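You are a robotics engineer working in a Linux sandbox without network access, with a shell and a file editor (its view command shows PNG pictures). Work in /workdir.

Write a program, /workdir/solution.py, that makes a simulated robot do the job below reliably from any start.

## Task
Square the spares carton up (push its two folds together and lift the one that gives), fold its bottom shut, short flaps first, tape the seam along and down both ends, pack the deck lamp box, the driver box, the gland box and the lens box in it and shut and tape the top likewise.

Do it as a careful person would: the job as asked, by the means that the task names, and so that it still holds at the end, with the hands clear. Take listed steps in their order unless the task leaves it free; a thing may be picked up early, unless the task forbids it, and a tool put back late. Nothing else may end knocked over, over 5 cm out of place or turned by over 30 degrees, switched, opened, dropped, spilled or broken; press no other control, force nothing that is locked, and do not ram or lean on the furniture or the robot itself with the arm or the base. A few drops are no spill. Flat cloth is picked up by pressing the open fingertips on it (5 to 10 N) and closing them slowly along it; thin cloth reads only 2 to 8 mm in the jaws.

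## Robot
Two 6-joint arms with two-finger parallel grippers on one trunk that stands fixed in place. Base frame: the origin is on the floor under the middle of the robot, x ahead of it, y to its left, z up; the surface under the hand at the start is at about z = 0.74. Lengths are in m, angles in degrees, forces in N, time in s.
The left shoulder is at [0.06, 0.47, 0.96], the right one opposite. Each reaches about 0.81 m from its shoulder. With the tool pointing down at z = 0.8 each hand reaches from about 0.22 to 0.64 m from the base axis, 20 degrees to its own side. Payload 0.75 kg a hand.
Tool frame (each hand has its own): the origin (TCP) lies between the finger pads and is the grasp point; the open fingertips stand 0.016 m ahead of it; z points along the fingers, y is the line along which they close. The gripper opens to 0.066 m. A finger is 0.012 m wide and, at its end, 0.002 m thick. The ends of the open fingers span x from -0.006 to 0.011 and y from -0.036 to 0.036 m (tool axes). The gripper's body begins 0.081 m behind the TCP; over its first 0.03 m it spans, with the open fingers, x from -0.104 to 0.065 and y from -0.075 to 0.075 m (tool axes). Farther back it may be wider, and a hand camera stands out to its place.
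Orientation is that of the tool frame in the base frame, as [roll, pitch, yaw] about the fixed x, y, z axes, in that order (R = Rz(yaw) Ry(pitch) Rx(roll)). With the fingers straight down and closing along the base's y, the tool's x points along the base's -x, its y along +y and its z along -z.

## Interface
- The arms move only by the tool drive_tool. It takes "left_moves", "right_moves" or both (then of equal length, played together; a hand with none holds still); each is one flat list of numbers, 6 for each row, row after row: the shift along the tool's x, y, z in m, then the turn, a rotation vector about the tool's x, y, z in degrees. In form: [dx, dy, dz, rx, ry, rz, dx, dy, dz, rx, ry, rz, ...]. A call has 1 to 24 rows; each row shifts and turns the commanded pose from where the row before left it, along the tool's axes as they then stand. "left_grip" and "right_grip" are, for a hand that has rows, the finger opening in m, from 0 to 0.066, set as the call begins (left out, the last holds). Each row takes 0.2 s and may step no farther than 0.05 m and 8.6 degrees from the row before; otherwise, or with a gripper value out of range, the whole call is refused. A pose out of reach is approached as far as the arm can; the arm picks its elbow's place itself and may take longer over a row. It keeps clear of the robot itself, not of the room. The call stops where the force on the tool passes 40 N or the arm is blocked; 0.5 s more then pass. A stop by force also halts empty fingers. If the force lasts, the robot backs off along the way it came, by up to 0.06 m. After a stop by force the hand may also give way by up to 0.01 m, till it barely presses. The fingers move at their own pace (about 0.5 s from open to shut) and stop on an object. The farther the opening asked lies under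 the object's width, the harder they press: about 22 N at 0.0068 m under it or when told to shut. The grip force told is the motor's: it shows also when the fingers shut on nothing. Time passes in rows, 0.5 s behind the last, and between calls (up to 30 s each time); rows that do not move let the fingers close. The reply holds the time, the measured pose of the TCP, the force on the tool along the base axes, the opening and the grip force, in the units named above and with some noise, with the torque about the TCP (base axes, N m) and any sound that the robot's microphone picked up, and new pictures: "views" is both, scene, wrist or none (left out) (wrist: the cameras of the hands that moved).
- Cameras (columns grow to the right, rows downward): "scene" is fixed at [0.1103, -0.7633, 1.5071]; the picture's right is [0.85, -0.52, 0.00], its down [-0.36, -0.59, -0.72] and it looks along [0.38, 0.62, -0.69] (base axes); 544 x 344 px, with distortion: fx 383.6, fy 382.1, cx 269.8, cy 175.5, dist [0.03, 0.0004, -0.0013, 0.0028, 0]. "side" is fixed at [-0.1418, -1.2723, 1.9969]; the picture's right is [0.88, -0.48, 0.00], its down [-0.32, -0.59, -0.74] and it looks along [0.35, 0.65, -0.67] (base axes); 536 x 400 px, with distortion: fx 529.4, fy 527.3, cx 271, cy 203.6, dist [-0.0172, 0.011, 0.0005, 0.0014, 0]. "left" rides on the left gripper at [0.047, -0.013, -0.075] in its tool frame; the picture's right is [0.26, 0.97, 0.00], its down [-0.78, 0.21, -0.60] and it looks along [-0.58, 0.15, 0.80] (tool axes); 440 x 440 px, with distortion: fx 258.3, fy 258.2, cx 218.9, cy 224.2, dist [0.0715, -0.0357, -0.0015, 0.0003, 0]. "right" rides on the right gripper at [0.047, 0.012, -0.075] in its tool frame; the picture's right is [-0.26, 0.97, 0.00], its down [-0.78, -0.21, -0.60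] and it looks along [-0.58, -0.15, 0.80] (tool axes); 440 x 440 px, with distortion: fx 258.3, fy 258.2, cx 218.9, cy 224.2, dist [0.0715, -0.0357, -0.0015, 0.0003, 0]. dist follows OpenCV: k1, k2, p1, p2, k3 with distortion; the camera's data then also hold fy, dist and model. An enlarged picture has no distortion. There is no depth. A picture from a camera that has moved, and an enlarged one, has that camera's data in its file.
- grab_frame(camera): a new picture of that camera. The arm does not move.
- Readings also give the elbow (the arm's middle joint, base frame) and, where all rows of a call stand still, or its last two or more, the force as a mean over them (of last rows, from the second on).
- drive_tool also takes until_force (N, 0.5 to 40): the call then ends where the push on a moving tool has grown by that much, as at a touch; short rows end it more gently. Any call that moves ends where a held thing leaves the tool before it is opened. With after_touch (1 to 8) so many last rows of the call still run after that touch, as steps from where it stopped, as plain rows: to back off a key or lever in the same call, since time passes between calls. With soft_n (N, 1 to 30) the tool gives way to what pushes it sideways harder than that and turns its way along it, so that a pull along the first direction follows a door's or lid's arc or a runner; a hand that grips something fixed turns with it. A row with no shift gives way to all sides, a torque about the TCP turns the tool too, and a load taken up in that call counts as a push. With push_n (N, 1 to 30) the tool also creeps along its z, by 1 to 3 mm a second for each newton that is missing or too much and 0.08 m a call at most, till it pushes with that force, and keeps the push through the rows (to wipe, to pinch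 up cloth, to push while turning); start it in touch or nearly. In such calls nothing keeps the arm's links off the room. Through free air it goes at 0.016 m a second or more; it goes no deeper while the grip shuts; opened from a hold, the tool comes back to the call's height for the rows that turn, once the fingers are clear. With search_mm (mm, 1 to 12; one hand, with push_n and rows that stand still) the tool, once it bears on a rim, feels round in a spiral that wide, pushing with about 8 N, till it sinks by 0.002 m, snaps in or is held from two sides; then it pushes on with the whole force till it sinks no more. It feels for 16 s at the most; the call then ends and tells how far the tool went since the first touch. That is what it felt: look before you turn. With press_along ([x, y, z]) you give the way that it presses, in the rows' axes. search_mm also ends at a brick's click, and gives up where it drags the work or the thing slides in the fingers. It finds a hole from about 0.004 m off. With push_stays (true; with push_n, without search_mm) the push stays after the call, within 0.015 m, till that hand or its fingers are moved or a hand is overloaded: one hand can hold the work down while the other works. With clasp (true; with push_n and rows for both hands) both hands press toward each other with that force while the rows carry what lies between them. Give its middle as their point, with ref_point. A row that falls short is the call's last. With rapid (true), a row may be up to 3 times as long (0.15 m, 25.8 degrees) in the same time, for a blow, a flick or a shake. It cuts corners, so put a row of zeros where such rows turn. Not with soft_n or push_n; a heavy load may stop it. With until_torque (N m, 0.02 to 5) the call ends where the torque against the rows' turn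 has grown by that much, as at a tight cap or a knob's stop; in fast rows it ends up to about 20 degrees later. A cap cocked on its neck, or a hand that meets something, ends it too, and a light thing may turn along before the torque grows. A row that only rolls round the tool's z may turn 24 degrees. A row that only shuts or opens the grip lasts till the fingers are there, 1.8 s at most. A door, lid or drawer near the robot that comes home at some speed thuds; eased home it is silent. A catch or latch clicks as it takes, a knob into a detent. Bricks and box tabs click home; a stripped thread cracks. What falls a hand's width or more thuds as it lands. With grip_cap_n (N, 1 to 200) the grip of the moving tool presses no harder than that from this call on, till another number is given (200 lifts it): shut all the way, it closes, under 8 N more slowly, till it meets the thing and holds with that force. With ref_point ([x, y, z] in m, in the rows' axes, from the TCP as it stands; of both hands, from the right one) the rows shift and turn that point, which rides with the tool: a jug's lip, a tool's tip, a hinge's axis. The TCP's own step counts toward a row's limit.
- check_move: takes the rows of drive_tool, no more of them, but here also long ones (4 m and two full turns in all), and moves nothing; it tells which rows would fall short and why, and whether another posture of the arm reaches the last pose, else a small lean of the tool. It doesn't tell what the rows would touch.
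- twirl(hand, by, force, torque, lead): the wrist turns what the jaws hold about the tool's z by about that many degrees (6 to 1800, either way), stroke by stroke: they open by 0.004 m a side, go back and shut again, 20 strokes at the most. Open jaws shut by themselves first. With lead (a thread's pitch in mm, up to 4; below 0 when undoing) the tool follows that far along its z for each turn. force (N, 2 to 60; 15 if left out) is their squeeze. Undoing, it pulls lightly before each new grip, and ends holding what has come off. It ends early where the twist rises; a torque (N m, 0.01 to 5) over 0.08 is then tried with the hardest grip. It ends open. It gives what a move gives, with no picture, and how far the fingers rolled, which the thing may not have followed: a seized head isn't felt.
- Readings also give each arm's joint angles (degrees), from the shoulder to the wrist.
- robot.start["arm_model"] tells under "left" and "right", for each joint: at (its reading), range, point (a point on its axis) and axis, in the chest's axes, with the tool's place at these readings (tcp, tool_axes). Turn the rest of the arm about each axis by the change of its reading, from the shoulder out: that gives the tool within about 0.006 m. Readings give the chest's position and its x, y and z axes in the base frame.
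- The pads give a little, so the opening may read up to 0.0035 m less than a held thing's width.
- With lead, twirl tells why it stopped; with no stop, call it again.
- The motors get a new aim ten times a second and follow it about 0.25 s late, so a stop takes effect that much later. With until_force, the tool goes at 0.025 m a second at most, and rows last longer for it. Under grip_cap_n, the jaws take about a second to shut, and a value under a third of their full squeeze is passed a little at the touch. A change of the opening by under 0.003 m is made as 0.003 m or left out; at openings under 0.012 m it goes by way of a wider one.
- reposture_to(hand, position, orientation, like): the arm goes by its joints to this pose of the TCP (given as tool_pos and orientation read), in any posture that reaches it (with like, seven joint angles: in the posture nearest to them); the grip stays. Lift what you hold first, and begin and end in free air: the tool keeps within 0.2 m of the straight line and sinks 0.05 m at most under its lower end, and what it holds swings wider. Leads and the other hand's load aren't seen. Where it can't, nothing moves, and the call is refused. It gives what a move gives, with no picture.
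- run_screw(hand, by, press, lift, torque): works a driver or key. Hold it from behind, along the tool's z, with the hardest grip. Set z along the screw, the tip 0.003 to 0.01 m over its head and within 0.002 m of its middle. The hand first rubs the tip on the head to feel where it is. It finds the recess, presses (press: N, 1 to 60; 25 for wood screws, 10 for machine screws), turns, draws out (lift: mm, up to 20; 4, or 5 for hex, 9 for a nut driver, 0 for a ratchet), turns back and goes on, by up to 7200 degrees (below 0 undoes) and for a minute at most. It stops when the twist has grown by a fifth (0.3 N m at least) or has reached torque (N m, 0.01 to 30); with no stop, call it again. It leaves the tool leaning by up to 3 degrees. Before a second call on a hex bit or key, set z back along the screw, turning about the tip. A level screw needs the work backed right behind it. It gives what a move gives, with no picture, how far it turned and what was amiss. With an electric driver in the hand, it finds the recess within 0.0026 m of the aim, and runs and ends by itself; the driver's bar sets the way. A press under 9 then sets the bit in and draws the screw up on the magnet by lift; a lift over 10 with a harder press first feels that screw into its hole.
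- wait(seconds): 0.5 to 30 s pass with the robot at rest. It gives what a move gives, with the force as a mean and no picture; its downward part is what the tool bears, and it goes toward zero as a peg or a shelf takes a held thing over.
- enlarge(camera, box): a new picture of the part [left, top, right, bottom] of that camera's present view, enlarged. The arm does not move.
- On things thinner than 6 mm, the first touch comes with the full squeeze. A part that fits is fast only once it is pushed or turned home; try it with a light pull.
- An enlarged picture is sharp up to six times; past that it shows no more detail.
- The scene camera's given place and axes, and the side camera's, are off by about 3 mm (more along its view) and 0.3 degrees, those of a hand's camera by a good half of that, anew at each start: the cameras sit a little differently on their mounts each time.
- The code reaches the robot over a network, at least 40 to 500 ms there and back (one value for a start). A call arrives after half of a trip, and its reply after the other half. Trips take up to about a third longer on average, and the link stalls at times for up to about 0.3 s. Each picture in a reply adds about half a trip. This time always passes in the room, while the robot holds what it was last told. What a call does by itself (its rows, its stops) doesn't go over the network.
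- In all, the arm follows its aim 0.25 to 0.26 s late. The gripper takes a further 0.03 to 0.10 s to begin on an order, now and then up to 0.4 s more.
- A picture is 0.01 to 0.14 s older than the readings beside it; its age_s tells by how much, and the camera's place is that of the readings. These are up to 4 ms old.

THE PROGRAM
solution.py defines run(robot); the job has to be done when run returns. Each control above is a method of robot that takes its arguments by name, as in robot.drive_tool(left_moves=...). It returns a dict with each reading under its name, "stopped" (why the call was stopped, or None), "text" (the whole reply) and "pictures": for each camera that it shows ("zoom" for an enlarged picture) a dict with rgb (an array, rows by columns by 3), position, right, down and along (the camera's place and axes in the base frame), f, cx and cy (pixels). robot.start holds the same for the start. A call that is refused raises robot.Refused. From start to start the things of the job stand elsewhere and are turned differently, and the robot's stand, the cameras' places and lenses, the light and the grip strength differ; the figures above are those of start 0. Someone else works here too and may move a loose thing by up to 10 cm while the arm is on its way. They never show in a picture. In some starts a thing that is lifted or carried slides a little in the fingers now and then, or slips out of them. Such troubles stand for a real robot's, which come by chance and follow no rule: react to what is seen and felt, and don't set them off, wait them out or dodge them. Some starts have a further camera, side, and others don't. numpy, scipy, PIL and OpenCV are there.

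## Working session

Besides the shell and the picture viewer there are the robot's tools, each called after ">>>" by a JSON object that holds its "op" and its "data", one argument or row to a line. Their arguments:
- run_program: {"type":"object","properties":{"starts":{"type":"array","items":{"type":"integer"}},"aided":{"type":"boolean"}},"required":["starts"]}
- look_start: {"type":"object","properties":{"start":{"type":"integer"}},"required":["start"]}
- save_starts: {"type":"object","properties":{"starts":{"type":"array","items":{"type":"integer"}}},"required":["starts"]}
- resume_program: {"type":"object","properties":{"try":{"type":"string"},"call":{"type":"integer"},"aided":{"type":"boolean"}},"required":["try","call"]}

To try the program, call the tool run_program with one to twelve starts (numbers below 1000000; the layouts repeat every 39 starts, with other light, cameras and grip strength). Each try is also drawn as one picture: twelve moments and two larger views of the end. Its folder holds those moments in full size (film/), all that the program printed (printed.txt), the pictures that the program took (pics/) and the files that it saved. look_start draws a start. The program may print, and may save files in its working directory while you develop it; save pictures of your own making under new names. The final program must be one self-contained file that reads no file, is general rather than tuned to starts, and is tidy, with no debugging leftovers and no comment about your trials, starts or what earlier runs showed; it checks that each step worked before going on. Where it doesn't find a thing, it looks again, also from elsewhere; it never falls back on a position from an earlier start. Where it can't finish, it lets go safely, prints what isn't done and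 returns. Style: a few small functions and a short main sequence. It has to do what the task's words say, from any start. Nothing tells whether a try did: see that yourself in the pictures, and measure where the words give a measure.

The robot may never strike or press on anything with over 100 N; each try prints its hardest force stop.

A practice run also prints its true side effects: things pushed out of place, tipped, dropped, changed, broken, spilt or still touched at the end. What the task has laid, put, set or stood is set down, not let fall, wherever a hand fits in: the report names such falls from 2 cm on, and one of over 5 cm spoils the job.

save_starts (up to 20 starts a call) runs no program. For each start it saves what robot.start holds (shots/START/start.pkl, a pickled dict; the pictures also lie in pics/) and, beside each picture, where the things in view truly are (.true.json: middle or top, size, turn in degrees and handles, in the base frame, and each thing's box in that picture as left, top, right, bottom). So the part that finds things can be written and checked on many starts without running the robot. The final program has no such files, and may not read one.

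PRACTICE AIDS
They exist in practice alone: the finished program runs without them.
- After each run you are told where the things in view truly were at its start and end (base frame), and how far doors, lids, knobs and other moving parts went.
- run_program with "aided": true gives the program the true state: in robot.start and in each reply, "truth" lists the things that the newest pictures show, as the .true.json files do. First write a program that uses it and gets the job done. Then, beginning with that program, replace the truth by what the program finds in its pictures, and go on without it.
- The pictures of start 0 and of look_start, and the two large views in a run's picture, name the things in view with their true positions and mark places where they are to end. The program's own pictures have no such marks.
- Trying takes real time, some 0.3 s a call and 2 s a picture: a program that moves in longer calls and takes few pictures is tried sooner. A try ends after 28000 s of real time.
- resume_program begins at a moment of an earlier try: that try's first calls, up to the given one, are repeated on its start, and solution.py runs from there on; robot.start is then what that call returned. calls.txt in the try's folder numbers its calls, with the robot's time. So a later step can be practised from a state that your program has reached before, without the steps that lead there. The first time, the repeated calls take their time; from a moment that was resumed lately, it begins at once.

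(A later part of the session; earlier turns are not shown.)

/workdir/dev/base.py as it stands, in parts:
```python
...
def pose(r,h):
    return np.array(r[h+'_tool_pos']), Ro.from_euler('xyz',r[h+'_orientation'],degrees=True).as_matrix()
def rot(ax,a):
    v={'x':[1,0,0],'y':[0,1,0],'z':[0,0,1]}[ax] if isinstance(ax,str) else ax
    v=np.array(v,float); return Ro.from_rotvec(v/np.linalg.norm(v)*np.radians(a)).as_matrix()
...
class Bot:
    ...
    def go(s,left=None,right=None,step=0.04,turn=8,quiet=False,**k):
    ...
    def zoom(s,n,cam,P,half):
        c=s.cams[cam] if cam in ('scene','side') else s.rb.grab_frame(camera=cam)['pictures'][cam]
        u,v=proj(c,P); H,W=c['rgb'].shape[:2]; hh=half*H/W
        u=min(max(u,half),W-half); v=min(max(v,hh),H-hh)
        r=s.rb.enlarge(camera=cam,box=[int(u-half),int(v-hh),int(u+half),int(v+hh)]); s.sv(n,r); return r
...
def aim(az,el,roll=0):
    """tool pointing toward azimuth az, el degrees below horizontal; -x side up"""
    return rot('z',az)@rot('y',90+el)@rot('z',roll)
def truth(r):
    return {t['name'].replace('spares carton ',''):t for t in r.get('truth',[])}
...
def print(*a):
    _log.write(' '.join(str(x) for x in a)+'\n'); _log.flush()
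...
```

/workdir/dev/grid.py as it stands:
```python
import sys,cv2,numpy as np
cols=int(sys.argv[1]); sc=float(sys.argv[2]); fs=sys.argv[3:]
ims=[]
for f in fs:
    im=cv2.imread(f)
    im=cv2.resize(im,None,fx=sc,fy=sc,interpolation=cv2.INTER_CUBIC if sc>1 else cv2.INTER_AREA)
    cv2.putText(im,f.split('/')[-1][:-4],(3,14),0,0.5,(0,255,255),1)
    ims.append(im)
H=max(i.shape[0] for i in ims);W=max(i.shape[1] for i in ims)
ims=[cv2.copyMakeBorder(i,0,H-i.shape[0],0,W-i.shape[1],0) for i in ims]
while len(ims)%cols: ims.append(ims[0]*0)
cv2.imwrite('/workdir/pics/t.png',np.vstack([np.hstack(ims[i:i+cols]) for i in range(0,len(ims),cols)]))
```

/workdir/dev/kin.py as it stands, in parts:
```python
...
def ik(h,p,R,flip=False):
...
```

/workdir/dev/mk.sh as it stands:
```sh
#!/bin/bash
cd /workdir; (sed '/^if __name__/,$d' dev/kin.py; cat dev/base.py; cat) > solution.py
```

>>> {"op": "resume_program", "data": {
  "try": "007_start10",
  "call": 19,
  "aided": true
}}

```text
start 10: the program ran to its end; ended at 51 s after 23 calls; force stops 0; side effects: none; picture: runs/009_start10/film.png
truly, at the start (base frame, m): spares carton middle [0.38, -0.175, 0.742], turned -90.0 degrees; deck lamp box middle [0.283, 0.039, 0.761], turned -50.0 degrees; spares carton inside top [0.335, -0.175, 0.818], turned -90.0 degrees; driver box middle [0.468, 0.174, 0.755], turned -34.0 degrees; gland box middle [0.332, 0.234, 0.756], turned 122.0 degrees; lens box middle [0.59, 0.064, 0.753], turned 79.0 degrees; spares carton left bottom flap middle [0.295, -0.14, 0.748], turned to 0.0 degrees (shut 90.0, open 0.0); spares carton left wall middle [0.38, -0.14, 0.748], turned to 2.0 degrees (shut 90.0, open 0.0); spares carton front bottom flap middle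 [0.291, -0.175, 0.742], turned to 0.0 degrees (shut 90.0, open 0.0); spares carton left top flap middle [0.465, -0.14, 0.748], turned to 0.0 degrees (shut 90.0, open 0.0); spares carton back bottom flap middle [0.291, -0.325, 0.751], turned to 0.0 degrees (shut 90.0, open 0.0); spares carton front top flap middle [0.469, -0.175, 0.742], turned to 0.0 degrees (shut 90.0, open 0.0); spares carton back wall middle [0.38, -0.325, 0.751], turned to 178.0 degrees (shut 90.0, open 0.0); spares carton right bottom flap middle [0.295, -0.36, 0.744], turned to -0.0 degrees (shut 90.0, open 0.0); spares carton right wall middle [0.38, -0.36, 0.744], turned to 2.0 degrees (shut 90.0, open 0.0); spares carton back top flap middle [0.469, -0.325, 0.751], turned to 0.0 degrees (shut 90.0, open 0.0)
truly, at the end (base frame, m): spares carton middle [0.397, 0.003, 0.742], turned -91.0 degrees; deck lamp box middle [0.261, 0.139, 0.761], turned 13.0 degrees; spares carton inside top [0.352, 0.004, 0.818], turned -91.0 degrees; driver box middle [0.468, 0.174, 0.755], turned -34.0 degrees; gland box middle [0.332, 0.234, 0.756], turned 122.0 degrees; lens box middle [0.59, 0.064, 0.753], turned 79.0 degrees; spares carton left wall middle [0.398, 0.048, 0.781], turned to 28.1 degrees (shut 90.0, open 0.0); spares carton left bottom flap middle [0.313, 0.05, 0.78], turned to 0.4 degrees (shut 90.0, open 0.0); spares carton left top flap middle [0.483, 0.045, 0.781], turned to 0.0 degrees (shut 90.0, open 0.0); spares carton front bottom flap middle [0.308, 0.005, 0.742], turned to 0.1 degrees (shut 90.0, open 0.0); red tape gun middle [0.404, -0.586, 0.769], turned 10.0 degrees; spares carton front top flap middle [0.486, 0.001, 0.742], turned to 0.1 degrees (shut 90.0, open 0.0); spares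 carton back wall middle [0.394, -0.129, 0.816], turned to 151.9 degrees (shut 90.0, open 0.0); spares carton back bottom flap middle [0.305, -0.127, 0.816], turned to 0.0 degrees (shut 90.0, open 0.0); spares carton back top flap middle [0.482, -0.132, 0.816], turned to 0.0 degrees (shut 90.0, open 0.0); spares carton right wall middle [0.393, -0.174, 0.777], turned to 28.1 degrees (shut 90.0, open 0.0)
truly, parts that move: spares carton left bottom flap turns from 90 (shut) to 0 (open) degrees: 0 at the start, 0 to 0.4 on the way, 0.4 at the end; spares carton left wall turns from 90 (shut) to 0 (open) degrees: 2 at the start, 2 to 83.9 on the way, 28.1 at the end; spares carton front bottom flap turns from 90 (shut) to 0 (open) degrees: 0 at the start, 0 to 0.1 on the way, 0.1 at the end; spares carton left top flap turns from 90 (shut) to 0 (open) degrees: 0 at the start, 0 to 0 on the way, 0 at the end; spares carton back bottom flap turns from 90 (shut) to 0 (open) degrees: 0 at the start, 0 to 0 on the way, 0 at the end; spares carton front top flap turns from 90 (shut) to 0 (open) degrees: 0 at the start, 0 to 0.1 on the way, 0.1 at the end; spares carton back wall turns from 90 (shut) to 0 (open) degrees: 178 at the start, 96.1 to 178 on the way, 151.9 at the end; spares carton right bottom flap turns from 90 (shut) to 0 (open) degrees: -0 at the start, -0 to 0.1 on the way, 0.1 at the end
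```

```bash
cd /workdir/runs/$(ls /workdir/runs | tail -1); cat log.txt | sed -E 's/ [a-z]+f -?0\.[0-9] \|//g'; cat calls.txt | tail -1
```

```text
t 22.2 right [ 0.3779 -0.4691  0.9089] err [-0.0021  0.005  -0.0066] [1.1 1.1 0.1] F [-0.9, -0.1, -3.0] w 0.066 
    bw 152.5 | lw 27.5 | rw 27.5 {'centre': [0.384, -0.184, 0.742], 'yaw': -89.0, 'tilt': 0}
    bw 152.5 | lw 27.5 | rw 27.5 {'centre': [0.384, -0.184, 0.742], 'yaw': -89.0, 'tilt': 0}
    bw 152.5 | lw 27.5 | rw 27.5 {'centre': [0.384, -0.184, 0.742], 'yaw': -89.0, 'tilt': 0}
    bw 152.5 | lw 27.5 | rw 27.5 {'centre': [0.384, -0.184, 0.742], 'yaw': -89.0, 'tilt': 0}
t 27.9 left [ 0.3826 -0.0597  0.7609] err [-0.0024 -0.0036  0.0022] [ 0.1  0.2 -0.6] F [1.3, -1.6, 2.3] w 0.066 
t 29.1 right [ 0.3812 -0.4494  0.8078] err [0.0012 0.005  0.0059] [ 0.6 -0.7  0.6] F [1.5, -0.3, 1.5] w 0.066 
    bw 149.3 | lw 30.8 | rw 30.8 {'centre': [0.386, -0.181, 0.742], 'yaw': -90.0, 'tilt': 0}
    bw 129.5 | lw 50.5 | rw 50.5 {'centre': [0.387, -0.182, 0.742], 'yaw': -90.0, 'tilt': 0}
    bw 116.9 | lw 63.1 | rw 63.1 {'centre': [0.385, -0.184, 0.743], 'yaw': -90.0, 'tilt': 1}
    bw 112.4 | lw 67.6 | rw 67.6 {'centre': [0.386, -0.184, 0.755], 'yaw': -90.0, 'tilt': 7}
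    bw 128.6 | lw 51.5 | rw 51.5 {'centre': [0.387, -0.175, 0.787], 'yaw': -90.0, 'tilt': 24}
    bw 131.4 | lw 48.6 | rw 48.6 {'centre': [0.387, -0.173, 0.792], 'yaw': -90.0, 'tilt': 27}
t 35.7 left [0.3816 0.0001 0.7613] err [-0.0034 -0.0018 -0.0094] [0.7 0.8 0.1] F [2.0, -5.0, -1.7] w 0.066 
    bw 132.3 | lw 47.7 | rw 47.7 {'centre': [0.39, -0.124, 0.772], 'yaw': -92.0, 'tilt': 16}
t 37.5 left [0.3849 0.1097 0.9514] err [-0.0001 -0.0022 -0.0093] [0.4 0.9 0. ] F [4.4, -2.2, -1.8] w 0.066 
    bw 132.6 | lw 47.4 | rw 47.4 {'centre': [0.392, -0.097, 0.76], 'yaw': -91.0, 'tilt': 10}
t 38.4 right [ 0.3776 -0.2745  0.8868] err [-0.0024 -0.0019  0.002 ] [0.5 0.3 0.3] F [-3.9, -2.9, 0.1] w 0.066 
    bw 132.6 | lw 47.4 | rw 47.4 {'centre': [0.394, -0.076, 0.76], 'yaw': -91.0, 'tilt': 10}
t 39.5 right [ 0.3774 -0.2518  0.8809] err [-0.0026 -0.002   0.0022] [0.4 0.3 0.2] F [-4.5, -2.5, 1.0] w 0.066 
    bw 132.6 | lw 47.4 | rw 47.4 {'centre': [0.394, -0.05, 0.758], 'yaw': -92.0, 'tilt': 8}
t 40.5 right [ 0.3773 -0.2305  0.8711] err [-0.0027 -0.002   0.0023] [0.4 0.3 0.3] F [-3.8, -2.3, 1.9] w 0.066 
    bw 132.6 | lw 47.4 | rw 47.4 {'centre': [0.395, -0.024, 0.754], 'yaw': -92.0, 'tilt': 6}
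t 41.5 right [ 0.3784 -0.2104  0.8573] err [-0.0016 -0.0012  0.002 ] [0.3 0.2 0.2] F [-4.7, -3.1, 0.8] w 0.066 
    bw 132.6 | lw 47.4 | rw 47.4 {'centre': [0.396, 0.002, 0.749], 'yaw': -92.0, 'tilt': 4}
t 43.3 right [ 0.3776 -0.4248  0.9551] err [-0.0024  0.0032 -0.0088] [ 1.2  1.6 -0.1] F [-0.3, 0.2, -4.2] w 0.066 
    bw 151.9 | lw 28.1 | rw 28.1 {'centre': [0.397, 0.003, 0.742], 'yaw': -91.0, 'tilt': 0}
    bw 151.9 | lw 28.1 | rw 28.1 {'centre': [0.397, 0.003, 0.742], 'yaw': -91.0, 'tilt': 0}
    bw 151.9 | lw 28.1 | rw 28.1 {'centre': [0.397, 0.003, 0.742], 'yaw': -91.0, 'tilt': 0}
    bw 151.9 | lw 28.1 | rw 28.1 {'centre': [0.397, 0.003, 0.742], 'yaw': -91.0, 'tilt': 0}
    bw 151.9 | lw 28.1 | rw 28.1 {'centre': [0.397, 0.003, 0.742], 'yaw': -91.0, 'tilt': 0}
42 51.1 s grab_frame
```

```bash
cd /workdir; cat > dev/vis.py <<'EOF'
import numpy as np, cv2, json
from scipy.spatial.transform import Rotation as Ro
def load(f):
    c=json.load(open(f+'.json')); c={k:(np.array(v) if isinstance(v,list) else v) for k,v in c.items()}
    c['rgb']=cv2.imread(f+'.png')[:,:,::-1].copy(); return c
def project(c,P):
    d=np.asarray(P,float)-c['position']; z=d@c['along']; x=d@c['right']/z; y=d@c['down']/z
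    if 'dist' in c:
        k1,k2,p1,p2,k3=c['dist']; r2=x*x+y*y; g=1+k1*r2+k2*r2*r2+k3*r2**3
        x,y=x*g+2*p1*x*y+p2*(r2+2*x*x), y*g+p1*(r2+2*y*y)+2*p2*x*y
    return np.stack([c['cx']+c['f']*x,c['cy']+c.get('fy',c['f'])*y],-1)
def plan(c,o,ex,ey,xr,yr,res=0.0005,grid=0.02):
    X,Y=np.meshgrid(np.arange(xr[0],xr[1],res),np.arange(yr[1],yr[0],-res))
    P=np.array(o)+X[...,None]*np.array(ex)+Y[...,None]*np.array(ey)
    uv=project(c,P).astype(np.float32)
    im=cv2.remap(c['rgb'],uv[...,0],uv[...,1],cv2.INTER_CUBIC)[:,:,::-1].copy()
    if grid:
        for x in np.arange(np.ceil(xr[0]/grid)*grid,xr[1],grid):
            for y in np.arange(np.ceil(yr[0]/grid)*grid,yr[1],grid):
                p=(int(round((x-xr[0])/res)),int(round((yr[1]-y)/res)))
                cv2.circle(im,p,3 if abs(x)<1e-6 or abs(y)<1e-6 else 1,(0,255,0),-1)
    return im
EOF
cd dev; python3 -c "
from vis import *
a=load('../runs/003_start7/gun'); c=load('../runs/005_start7/c'); z=load('../runs/005_start7/a'); af=load('../runs/005_start7/af')
print(c['position'],af['position'])
o=[0.516,-0.667,0.796]
i1=plan(a,o,[1,0,0],[0,1,0],(-0.18,0.2),(-0.09,0.09))
i2=plan(c,o,[1,0,0],[0,1,0],(-0.18,0.2),(-0.09,0.09))
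i3=plan(af,o,[1,0,0],[0,1,0],(-0.18,0.2),(-0.09,0.09))
i4=plan(z,o,[1,0,0],[0,1,0],(0.09,0.185),(-0.055,-0.01),0.000125,0.01)
i4=cv2.resize(i4,i3.shape[1::-1])
cv2.imwrite('../pics/t.png',np.vstack([np.hstack([i1,i2]),np.hstack([i3,i4])]))
"
```

```text
Traceback (most recent call last):
  File "<string>", line 3, in <module>
    a=load('../runs/003_start7/gun'); c=load('../runs/005_start7/c'); z=load('../runs/005_start7/a'); af=load('../runs/005_start7/af')
  File "/workdir/dev/vis.py", line 4, in load
    c=json.load(open(f+'.json')); c={k:(np.array(v) if isinstance(v,list) else v) for k,v in c.items()}
                ~~~~^^^^^^^^^^^
FileNotFoundError: [Errno 2] No such file or directory: '../runs/003_start7/gun.json'
```

View /workdir/pics/t.png

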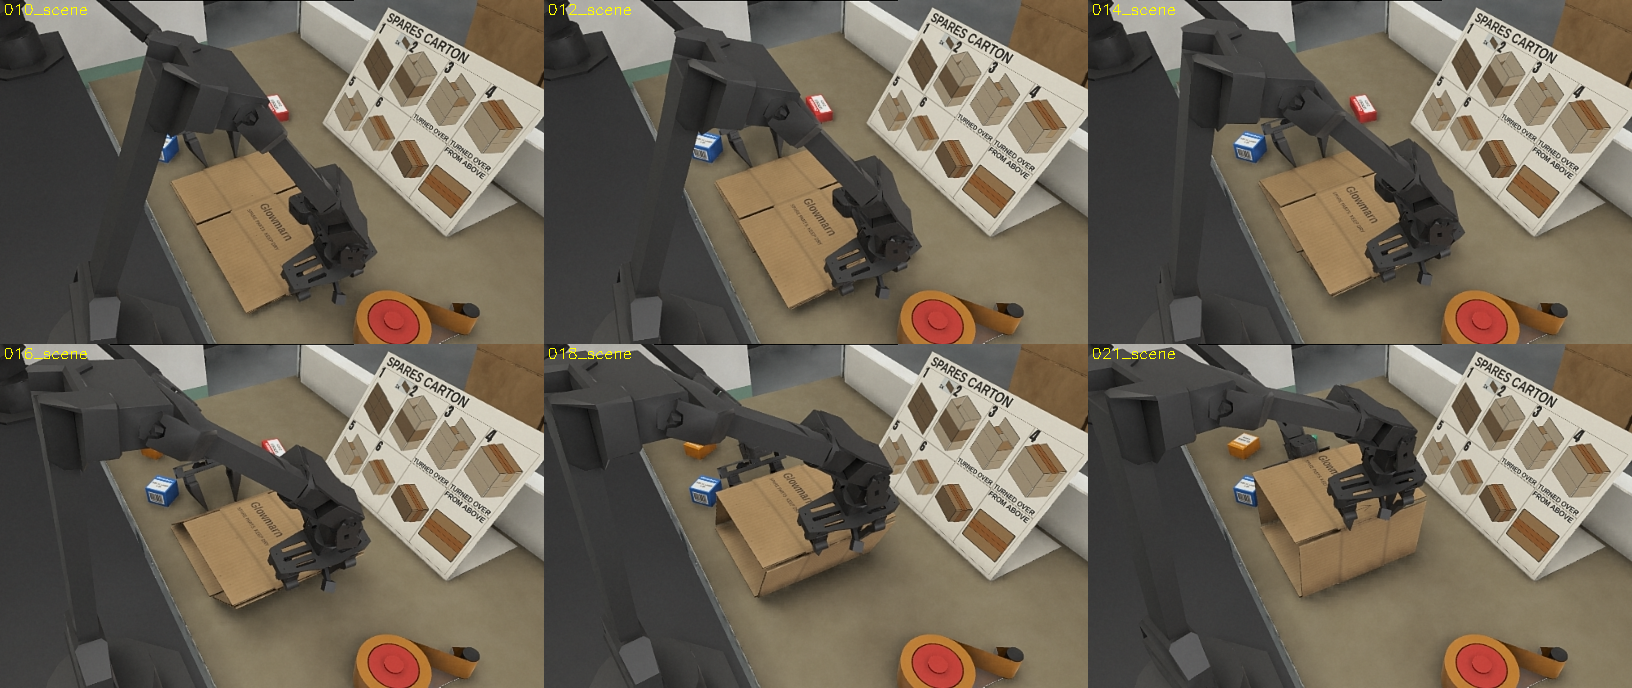

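```bash
cd /workdir/dev; rm ../pics/t.png; python3 -c "
from vis import *
a=load('../runs/003_start7/pics/006_zoom'); c=load('../runs/005_start7/c'); z=load('../runs/005_start7/a'); af=load('../runs/005_start7/af')
print(c['position'],af['position'])
o=[0.516,-0.667,0.796]
i1=plan(a,o,[1,0,0],[0,1,0],(-0.18,0.2),(-0.09,0.09))
i2=plan(c,o,[1,0,0],[0,1,0],(-0.18,0.2),(-0.09,0.09))
i3=plan(af,o,[1,0,0],[0,1,0],(-0.18,0.2),(-0.09,0.09))
i4=plan(z,o,[1,0,0],[0,1,0],(0.09,0.185),(-0.055,-0.01),0.000125,0.01)
i4=cv2.resize(i4,i3.shape[1::-1])
cv2.imwrite('../pics/t.png',np.vstack([np.hstack([i1,i2]),np.hstack([i3,i4])]))
"
```

```text
[ 0.4972 -0.6566  1.0856] [ 0.5309 -0.657   1.0134]
```

View /workdir/pics/t.png

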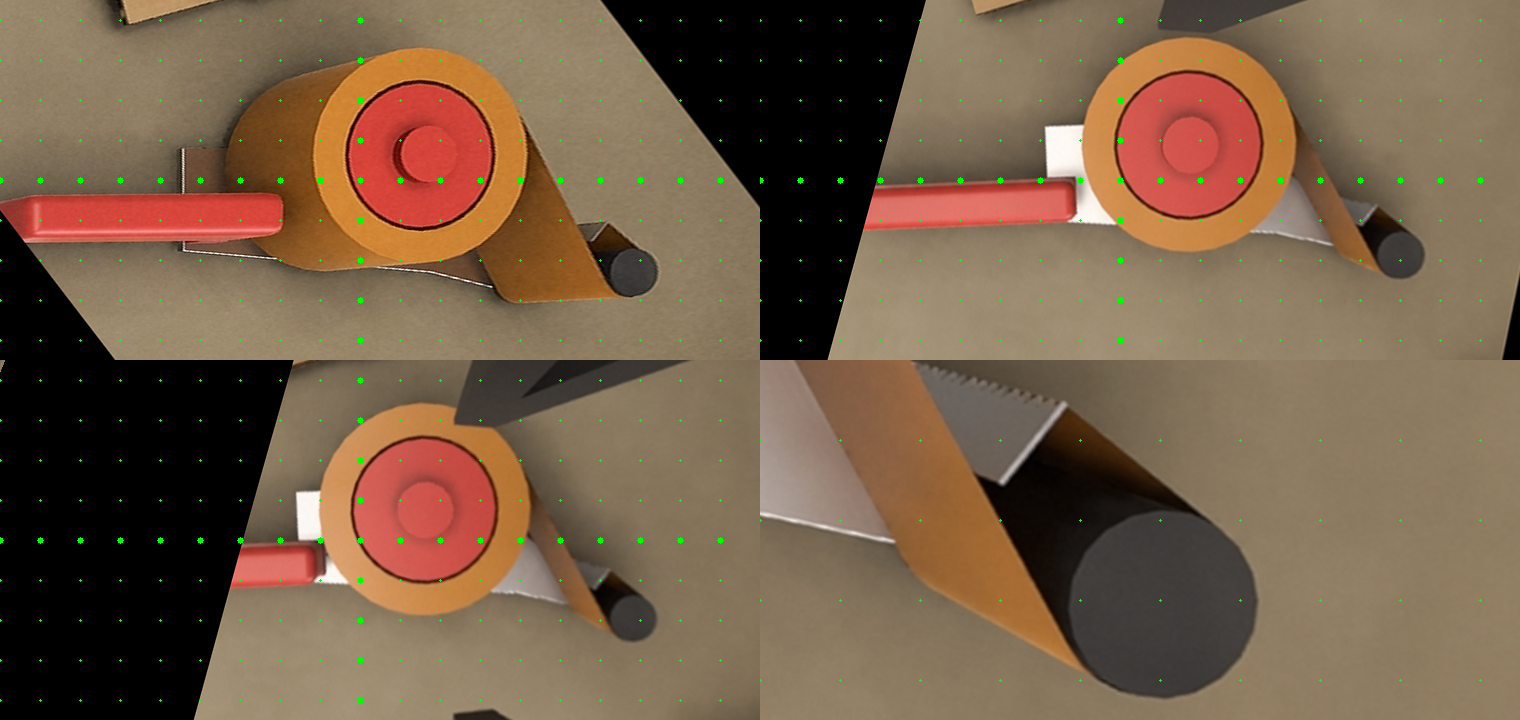

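```bash
cd /workdir; dev/mk.sh <<'EOF'
def gun(r):
    g=truth(r).get('red tape gun')
    if g:
        p,R=pose(r,'right'); print('   gun',g['centre'],g['yaw'],g['tilt'],'in tool: c',R.T@(g['centre']-p),'h',R.T@(g['handles'][0]-p),r['right_gripper_force'],r['right_ft_torque'])
def run(robot):
    b=Bot(robot); b.cams=robot.start['pictures']
    G=rot('z',10); c=np.array([0.404,-0.586,0.769])
    h=c+G@[-0.05,-0.018,-0.003]
    R=aim(10,55)
    b.go(right=(h+[0,0,0.15],R),views='wrist')
    r=b.go(right=(h+[0,0,0.04],R),views='wrist')
    r=b.go(right=(h,R),step=0.01); 
    r=b.go(right=(2*h-pose(r,'right')[0],R),views='wrist'); gun(r)
    r=b.go(right=b.cmd['right'],right_grip=0); gun(r)
    r=robot.wait(seconds=1); gun(r); print(r['right_mean force'])
    r=b.go(right=(h+[0,0,0.03],R),step=0.01,views='both'); gun(r)
    r=b.go(right=(h+[0,0,0.10],R),step=0.02,views='both'); gun(r)
    r=robot.wait(seconds=2); gun(r); print(r['right_mean force'])
    r=b.go(right=(h+[0,0,0.25],R),step=0.02,views='both'); gun(r)
    r=b.go(right=([0.40,-0.45,1.05],aim(0,80)),step=0.02,turn=5,views='both'); gun(r)
    r=robot.wait(seconds=2); gun(r); print(r['right_mean force'])
EOF
```

```text
(no output)
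```

>>> {"op": "run_program", "data": {
  "starts": [10],
  "aided": true
}}

```text
start 10: the program ran to its end; ended at 23 s after 12 calls; force stops 2, the hardest at 48 N; side effects: none; picture: runs/010_start10/film.png
truly, at the start (base frame, m): spares carton middle [0.38, -0.175, 0.742], turned -90.0 degrees; deck lamp box middle [0.283, 0.039, 0.761], turned -50.0 degrees; spares carton inside top [0.335, -0.175, 0.818], turned -90.0 degrees; driver box middle [0.468, 0.174, 0.755], turned -34.0 degrees; gland box middle [0.332, 0.234, 0.756], turned 122.0 degrees; lens box middle [0.59, 0.064, 0.753], turned 79.0 degrees; spares carton left bottom flap middle [0.295, -0.14, 0.748], turned to 0.0 degrees (shut 90.0, open 0.0); spares carton left wall middle [0.38, -0.14, 0.748], turned to 2.0 degrees (shut 90.0, open 0.0); spares carton front bottom flap middle [0.291, -0.175, 0.742], turned to 0.0 degrees (shut 90.0, open 0.0); spares carton left top flap middle [0.465, -0.14, 0.748], turned to 0.0 degrees (shut 90.0, open 0.0); spares carton back bottom flap middle [0.291, -0.325, 0.751], turned to 0.0 degrees (shut 90.0, open 0.0); spares carton front top flap middle [0.469, -0.175, 0.742], turned to 0.0 degrees (shut 90.0, open 0.0); spares carton back wall middle [0.38, -0.325, 0.751], turned to 178.0 degrees (shut 90.0, open 0.0); spares carton right bottom flap middle [0.295, -0.36, 0.744], turned to -0.0 degrees (shut 90.0, open 0.0); spares carton right wall middle [0.38, -0.36, 0.744], turned to 2.0 degrees (shut 90.0, open 0.0); spares carton back top flap middle [0.469, -0.325, 0.751], turned to 0.0 degrees (shut 90.0, open 0.0)
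truly, at the end (base frame, m): spares carton middle [0.38, -0.175, 0.742], turned -90.0 degrees; deck lamp box middle [0.283, 0.039, 0.761], turned -50.0 degrees; spares carton inside top [0.335, -0.175, 0.818], turned -90.0 degrees; driver box middle [0.468, 0.174, 0.755], turned -34.0 degrees; gland box middle [0.332, 0.234, 0.756], turned 122.0 degrees; lens box middle [0.59, 0.064, 0.753], turned 79.0 degrees; spares carton right wall middle [0.38, -0.36, 0.744], turned to 2.0 degrees (shut 90.0, open 0.0); spares carton back wall middle [0.38, -0.325, 0.751], turned to 178.0 degrees (shut 90.0, open 0.0); spares carton right top flap middle [0.465, -0.36, 0.744], turned to -0.0 degrees (shut 90.0, open 0.0); red tape gun middle [0.423, -0.602, 0.769], turned 2.0 degrees; spares carton back top flap middle [0.469, -0.325, 0.751], turned to 0.0 degrees (shut 90.0, open 0.0); spares carton right bottom flap middle [0.295, -0.36, 0.744], turned to -0.0 degrees (shut 90.0, open 0.0); spares carton back bottom flap middle [0.291, -0.325, 0.751], turned to 0.0 degrees (shut 90.0, open 0.0); spares carton left bottom flap middle [0.295, -0.14, 0.748], turned to 0.0 degrees (shut 90.0, open 0.0); spares carton left wall middle [0.38, -0.14, 0.748], turned to 2.0 degrees (shut 90.0, open 0.0); spares carton left top flap middle [0.465, -0.14, 0.748], turned to 0.0 degrees (shut 90.0, open 0.0)
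truly, parts that move: spares carton left bottom flap turns from 90 (shut) to 0 (open) degrees: 0 at the start, 0 to 0 on the way, 0 at the end; spares carton left wall turns from 90 (shut) to 0 (open) degrees: 2 at the start, 2 to 2 on the way, 2 at the end; spares carton front bottom flap turns from 90 (shut) to 0 (open) degrees: 0 at the start, 0 to 0 on the way, 0 at the end; spares carton left top flap turns from 90 (shut) to 0 (open) degrees: 0 at the start, 0 to 0 on the way, 0 at the end; spares carton back bottom flap turns from 90 (shut) to 0 (open) degrees: 0 at the start, 0 to 0 on the way, 0 at the end; spares carton front top flap turns from 90 (shut) to 0 (open) degrees: 0 at the start, 0 to 0 on the way, 0 at the end; spares carton back wall turns from 90 (shut) to 0 (open) degrees: 178 at the start, 178 to 178 on the way, 178 at the end; spares carton right bottom flap turns from 90 (shut) to 0 (open) degrees: -0 at the start, -0 to -0 on the way, -0 at the end
```

```bash
cd /workdir/runs/$(ls /workdir/runs | tail -1); cat log.txt; python3 /workdir/dev/grid.py 4 0.8 $(ls pics/*_right.png | tail -5) $(ls pics/*_scene.png | tail -3)
```

```text
t 3.0 right [ 0.3557 -0.6056  0.9128] err [-0.0022  0.0068 -0.0032] [1.  0.2 0.2] F [-3.2, 3.5, 0.0] w 0.066 
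t 4.2 right [ 0.3619 -0.6089  0.8083] err [0.004  0.0035 0.0023] [ 0.8 -0.7  0.3] F [0.1, -1.2, 0.9] w 0.066 
t 6.0 right [ 0.3741 -0.6117  0.7959] err [0.0162 0.0007 0.0299] [ 1.5 -4.5 -2.1] F [-1.8, -1.0, 3.1] w 0.066 stopped in row 5 (right hand): the force on the tool passed its limit at 48 N (the readings are from after the stop); the commanded pose is now the measured one
t 6.9 right [ 0.3515 -0.6152  0.7503] err [ 0.0098 -0.0021  0.0142] [-0.8 -1.9  0.3] F [-4.3, 6.3, 27.5] w 0.066 
   gun [0.418, -0.595, 0.773] 9.0 6 in tool: c [-0.069   0.0076  0.0229] h [ 0.0119 -0.0078 -0.0246] 0.2 [1.03, 0.42, 0.24]
t 7.8 right [ 0.3533 -0.613   0.7515] err [0.0116 0.0001 0.0154] [-0.5 -2.6  0.4] F [1.7, -2.4, 8.3] w 0.054 stopped in row 1 (right hand): the force on the tool passed its limit at 46 N (the readings are from after the stop); the commanded pose is now the measured one
   gun [0.421, -0.603, 0.773] 5.0 6 in tool: c [-0.0673 -0.0027  0.0246] h [ 0.0136 -0.0117 -0.0247] 0.0 [-0.03, 1.12, 0.01]
   gun [0.421, -0.603, 0.773] 5.0 6 in tool: c [-0.0673 -0.0033  0.0247] h [ 0.0137 -0.012  -0.0246] 0.1 [0.02, 0.98, 0.08]
[1.69, -2.62, 7.37]
t 11.0 right [ 0.3519 -0.6042  0.7883] err [-0.006   0.0082 -0.0077] [1.1 1.2 0.6] F [-1.1, 0.3, -3.1] w 0.0542 
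   gun [0.424, -0.603, 0.769] 3.0 0 in tool: c [-0.0483 -0.0125  0.0555] h [ 0.0309 -0.018   0.0019] 0.6 [0.03, -0.1, -0.02]
t 12.6 right [ 0.3519 -0.6056  0.8564] err [-0.006   0.0068 -0.0096] [1.  1.5 0.7] F [-0.4, -0.4, -3.4] w 0.054 
   gun [0.423, -0.602, 0.769] 2.0 0 in tool: c [-0.0103 -0.0116  0.1117] h [ 0.0689 -0.0149  0.0587] 0.1 [-0.06, 0.03, -0.06]
   gun [0.423, -0.602, 0.769] 2.0 0 in tool: c [-0.0091 -0.0105  0.1124] h [ 0.0701 -0.014   0.0595] 0.1 [-0.01, -0.04, -0.04]
[-0.03, -0.46, -3.17]
t 17.5 right [ 0.3565 -0.608   1.0055] err [-0.0014  0.0044 -0.0105] [0.8 1.5 0.5] F [0.2, -0.3, -4.0] w 0.054 
   gun [0.423, -0.602, 0.769] 2.0 0 in tool: c [ 0.0759 -0.0103  0.2335] h [ 0.1551 -0.0141  0.1806] 0.0 [-0.07, -0.1, -0.06]
t 19.9 right [ 0.3952 -0.4465  1.0471] err [-0.0048  0.0035 -0.0029] [-0.3  0.4  0.8] F [-4.1, -0.3, -2.8] w 0.054 
   gun [0.423, -0.602, 0.769] 2.0 0 in tool: c [ 0.0214 -0.1545  0.2792] h [ 0.1134 -0.1741  0.2638] 0.1 [0.03, -0.09, 0.03]
   gun [0.423, -0.602, 0.769] 2.0 0 in tool: c [ 0.0215 -0.1549  0.2797] h [ 0.1135 -0.1746  0.2644] 0.0 [0.04, -0.12, -0.01]
[-3.87, -0.81, -2.47]
```

View /workdir/pics/t.png

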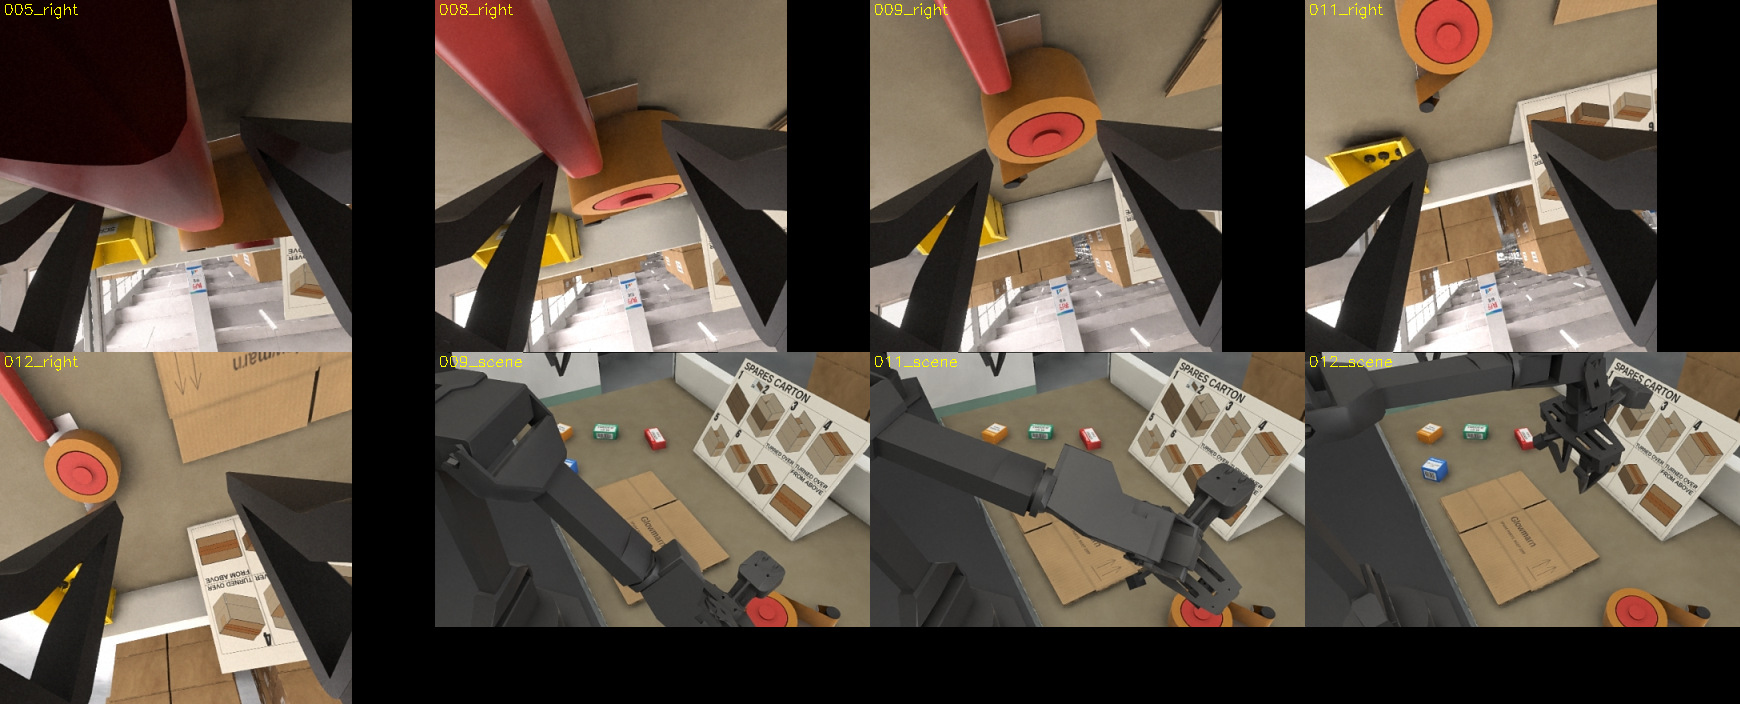

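```bash
cd /workdir; dev/mk.sh <<'EOF'
def run(robot):
    b=Bot(robot); b.cams=robot.start['pictures']
    cam=b.cams['scene']['position']
    P=np.array([0.47,-0.42,1.05]); d=P-cam; d/=np.linalg.norm(d)
    z=np.array([0.6,-0.1,-0.8]); z-=d*(z@d); z/=np.linalg.norm(z)
    out={}
    for n,R in (('y',np.c_[np.cross(d,z),d,z]),('x',np.c_[-d,np.cross(z,-d),z])):
        print(ik('right',P+0.08*z,R))
        for g in (0.066,0.0):
            r=b.go(right=(P+0.08*z,R),right_grip=g)
            r=robot.wait(seconds=1)
            b.zoom(f'{n}{g>0}','scene',P,100); b.zoom(f'{n}{g>0}z','scene',P+0.05*z,50)
            out[f'{n}{g>0}']=[v.tolist() for v in pose(r,'right')]
    json.dump(out,open('poses.json','w'))
EOF
python3 -c "
import pickle
for i in (6,7,9,10,11): print(i,pickle.load(open(f'/workdir/shots/{i}/start.pkl','rb'))['pictures']['scene']['position'])"
```

```text
6 [ 0.0742 -0.1636  1.7677]
7 [-0.1046 -0.7661  1.3972]
9 [-1.2000e-03  2.9140e-01  1.6435e+00]
10 [ 0.1019 -0.8034  1.4171]
11 [0.9681 0.3007 1.3848]
```

>>> {"op": "run_program", "data": {
  "starts": [7],
  "aided": true
}}

```text
start 7: the program ran to its end; ended at 15 s after 16 calls; force stops 0; side effects: none; picture: runs/011_start7/film.png
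truly, at the start (base frame, m): spares carton middle [0.497, -0.298, 0.742], turned -75.0 degrees; deck lamp box middle [0.387, -0.071, 0.761], turned -25.0 degrees; spares carton inside top [0.454, -0.309, 0.818], turned -75.0 degrees; driver box middle [0.601, 0.068, 0.755], turned 116.0 degrees; gland box middle [0.497, 0.003, 0.756], turned -151.0 degrees; lens box middle [0.612, -0.073, 0.753], turned -120.0 degrees; spares carton left bottom flap middle [0.406, -0.286, 0.748], turned to 0.0 degrees (shut 90.0, open 0.0); spares carton front bottom flap middle [0.411, -0.321, 0.742], turned to 0.0 degrees (shut 90.0, open 0.0); spares carton left wall middle [0.488, -0.264, 0.748], turned to 2.0 degrees (shut 90.0, open 0.0); spares carton back bottom flap middle [0.45, -0.466, 0.751], turned to 0.0 degrees (shut 90.0, open 0.0); spares carton right bottom flap middle [0.463, -0.499, 0.744], turned to -0.0 degrees (shut 90.0, open 0.0); spares carton back wall middle [0.536, -0.443, 0.751], turned to 178.0 degrees (shut 90.0, open 0.0); spares carton left top flap middle [0.57, -0.242, 0.748], turned to 0.0 degrees (shut 90.0, open 0.0); spares carton right wall middle [0.545, -0.477, 0.744], turned to 2.0 degrees (shut 90.0, open 0.0); spares carton front top flap middle [0.583, -0.275, 0.742], turned to 0.0 degrees (shut 90.0, open 0.0); spares carton back top flap middle [0.621, -0.42, 0.751], turned to 0.0 degrees (shut 90.0, open 0.0)
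truly, at the end (base frame, m): spares carton middle [0.497, -0.298, 0.742], turned -75.0 degrees; deck lamp box middle [0.387, -0.071, 0.761], turned -25.0 degrees; spares carton inside top [0.454, -0.309, 0.818], turned -75.0 degrees; driver box middle [0.601, 0.068, 0.755], turned 116.0 degrees; gland box middle [0.497, 0.003, 0.756], turned -151.0 degrees; lens box middle [0.612, -0.073, 0.753], turned -120.0 degrees; spares carton back bottom flap middle [0.45, -0.466, 0.751], turned to 0.0 degrees (shut 90.0, open 0.0); spares carton right bottom flap middle [0.463, -0.499, 0.744], turned to -0.0 degrees (shut 90.0, open 0.0); spares carton back wall middle [0.536, -0.443, 0.751], turned to 178.0 degrees (shut 90.0, open 0.0); spares carton right wall middle [0.545, -0.477, 0.744], turned to 2.0 degrees (shut 90.0, open 0.0); spares carton back top flap middle [0.621, -0.42, 0.751], turned to 0.0 degrees (shut 90.0, open 0.0); spares carton front bottom flap middle [0.411, -0.321, 0.742], turned to 0.0 degrees (shut 90.0, open 0.0); red tape gun middle [0.516, -0.667, 0.769], turned 0.0 degrees; spares carton left bottom flap middle [0.406, -0.286, 0.748], turned to 0.0 degrees (shut 90.0, open 0.0); spares carton left wall middle [0.488, -0.264, 0.748], turned to 2.0 degrees (shut 90.0, open 0.0); spares carton front top flap middle [0.583, -0.275, 0.742], turned to 0.0 degrees (shut 90.0, open 0.0)
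truly, parts that move: spares carton left bottom flap turns from 90 (shut) to 0 (open) degrees: 0 at the start, 0 to 0 on the way, 0 at the end; spares carton front bottom flap turns from 90 (shut) to 0 (open) degrees: 0 at the start, 0 to 0 on the way, 0 at the end; spares carton left wall turns from 90 (shut) to 0 (open) degrees: 2 at the start, 2 to 2 on the way, 2 at the end; spares carton back bottom flap turns from 90 (shut) to 0 (open) degrees: 0 at the start, 0 to 0 on the way, 0 at the end; spares carton right bottom flap turns from 90 (shut) to 0 (open) degrees: -0 at the start, -0 to -0 on the way, -0 at the end; spares carton back wall turns from 90 (shut) to 0 (open) degrees: 178 at the start, 178 to 178 on the way, 178 at the end; spares carton left top flap turns from 90 (shut) to 0 (open) degrees: 0 at the start, 0 to 0 on the way, 0 at the end; spares carton right wall turns from 90 (shut) to 0 (open) degrees: 2 at the start, 2 to 2 on the way, 2 at the end
```

```bash
cd /workdir/dev; D=../runs/$(ls /workdir/runs | tail -1); cat $D/log.txt; python3 -c "
from vis import *
P=json.load(open('$D/poses.json'))
ims=[]
for n,s,xr,yr,res in (('yTrue','',(-0.22,0.03),(-0.125,0.125),0.0005),('xTrue','',(-0.22,0.03),(-0.125,0.125),0.0005),('xFalse','',(-0.22,0.03),(-0.125,0.125),0.0005),('yTrue','z',(-0.1,0.025),(-0.0625,0.0625),0.00025),('xTrue','z',(-0.1,0.025),(-0.0625,0.0625),0.00025),('xFalse','z',(-0.1,0.025),(-0.0625,0.0625),0.00025)):
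    p,R=map(np.array,P[n]); c=load('$D/'+n+s)
    c['rgb']=(255*(c['rgb']/255)**0.55).astype(np.uint8)
    ims.append(plan(c,p,R[:,2],R[:,0 if n[0]=='y' else 1],xr,yr,res,0.01 if s else 0.02)[:500,:500])
cv2.imwrite('../pics/t.png',np.vstack([np.hstack(ims[:3]),np.hstack(ims[3:])]))
"
```

```text
[ 18.4111  17.3147  91.2314 -43.2808  89.01    75.4386]
t 2.5 right [ 0.4682 -0.4764  0.9923] err [-0.0028  0.0011 -0.0021] [0.8 0.1 0.5] F [-6.1, -1.6, -0.8] w 0.066 
t 5.6 right [ 0.4698 -0.4774  0.9935] err [-0.0012  0.0001 -0.0009] [ 0.5 -0.1  0.3] F [-2.6, -1.7, 0.6] w 0.0 
[ 18.4111  17.3147  91.2314 -43.2808  89.01   -14.5614]
t 10.4 right [ 0.4696 -0.477   0.9938] err [-0.0014  0.0005 -0.0006] [ 0.3 -0.1 -0.3] F [-3.0, -1.2, -0.3] w 0.066 
t 13.5 right [ 0.4699 -0.4769  0.994 ] err [-0.0011  0.0006 -0.0004] [ 0.3  0.  -0.1] F [-3.6, -1.8, -0.8] w 0.0 
```

View /workdir/pics/t.png

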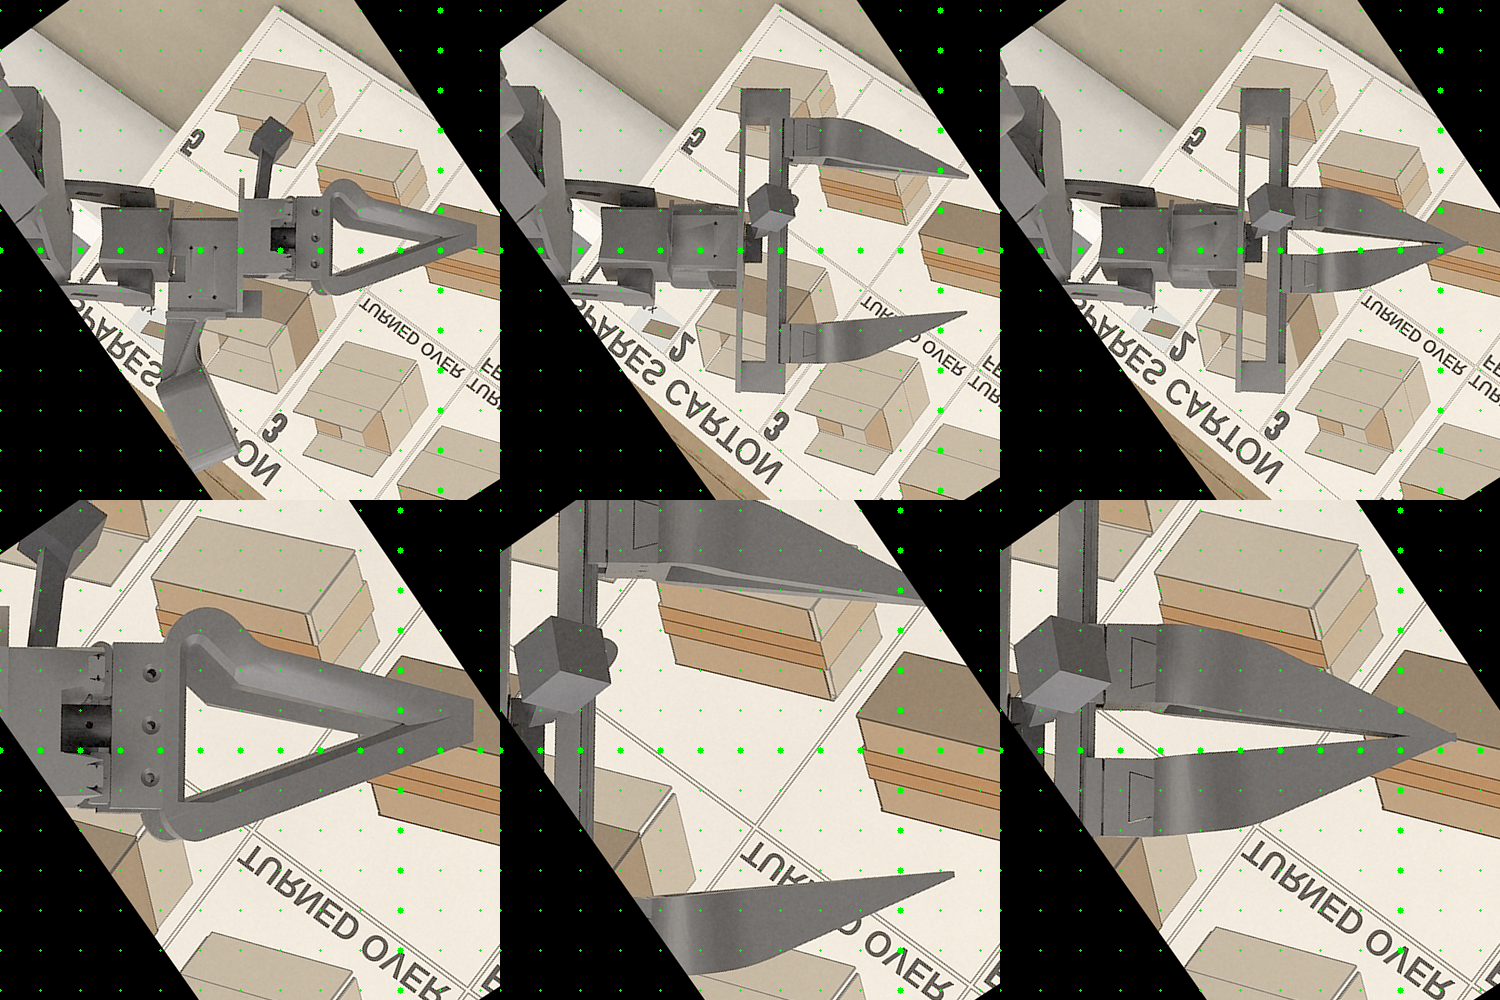

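```bash
cd /workdir; dev/mk.sh <<'EOF'
def gun(r):
    g=truth(r).get('red tape gun')
    if g:
        p,R=pose(r,'right'); print('   gun',g['centre'],g['yaw'],g['tilt'],'in tool: c',R.T@(g['centre']-p),'h',R.T@(g['handles'][0]-p),r['right_gripper_force'],r['right_ft_torque'])
def run(robot):
    b=Bot(robot); b.cams=robot.start['pictures']
    G=rot('z',10); c=np.array([0.404,-0.586,0.769])
    h=c+G@[-0.045,-0.018,0.003]
    R=aim(10,78)
    b.go(right=(h+[0,0,0.15],R))
    r=b.go(right=(h+[0,0,0.04],R))
    r=b.go(right=(h,R),step=0.01); 
    r=b.go(right=(2*h-pose(r,'right')[0],R),views='wrist'); gun(r)
    r=b.go(right=b.cmd['right'],right_grip=0); gun(r)
    r=robot.wait(seconds=1); gun(r); print(r['right_mean force'])
    r=b.go(right=(h+[0,0,0.03],R),step=0.01,views='both'); gun(r)
    r=b.go(right=(h+[0,0,0.10],R),step=0.02,views='both'); gun(r)
    r=robot.wait(seconds=2); gun(r); print(r['right_mean force'])
    r=b.go(right=(h+[0,0,0.25],R),step=0.02,views='both'); gun(r)
    r=b.go(right=([0.40,-0.45,1.05],aim(0,80)),step=0.02,turn=5,views='both'); gun(r)
    r=robot.wait(seconds=2); gun(r); print(r['right_mean force'])
EOF
```

```text
(no output)
```

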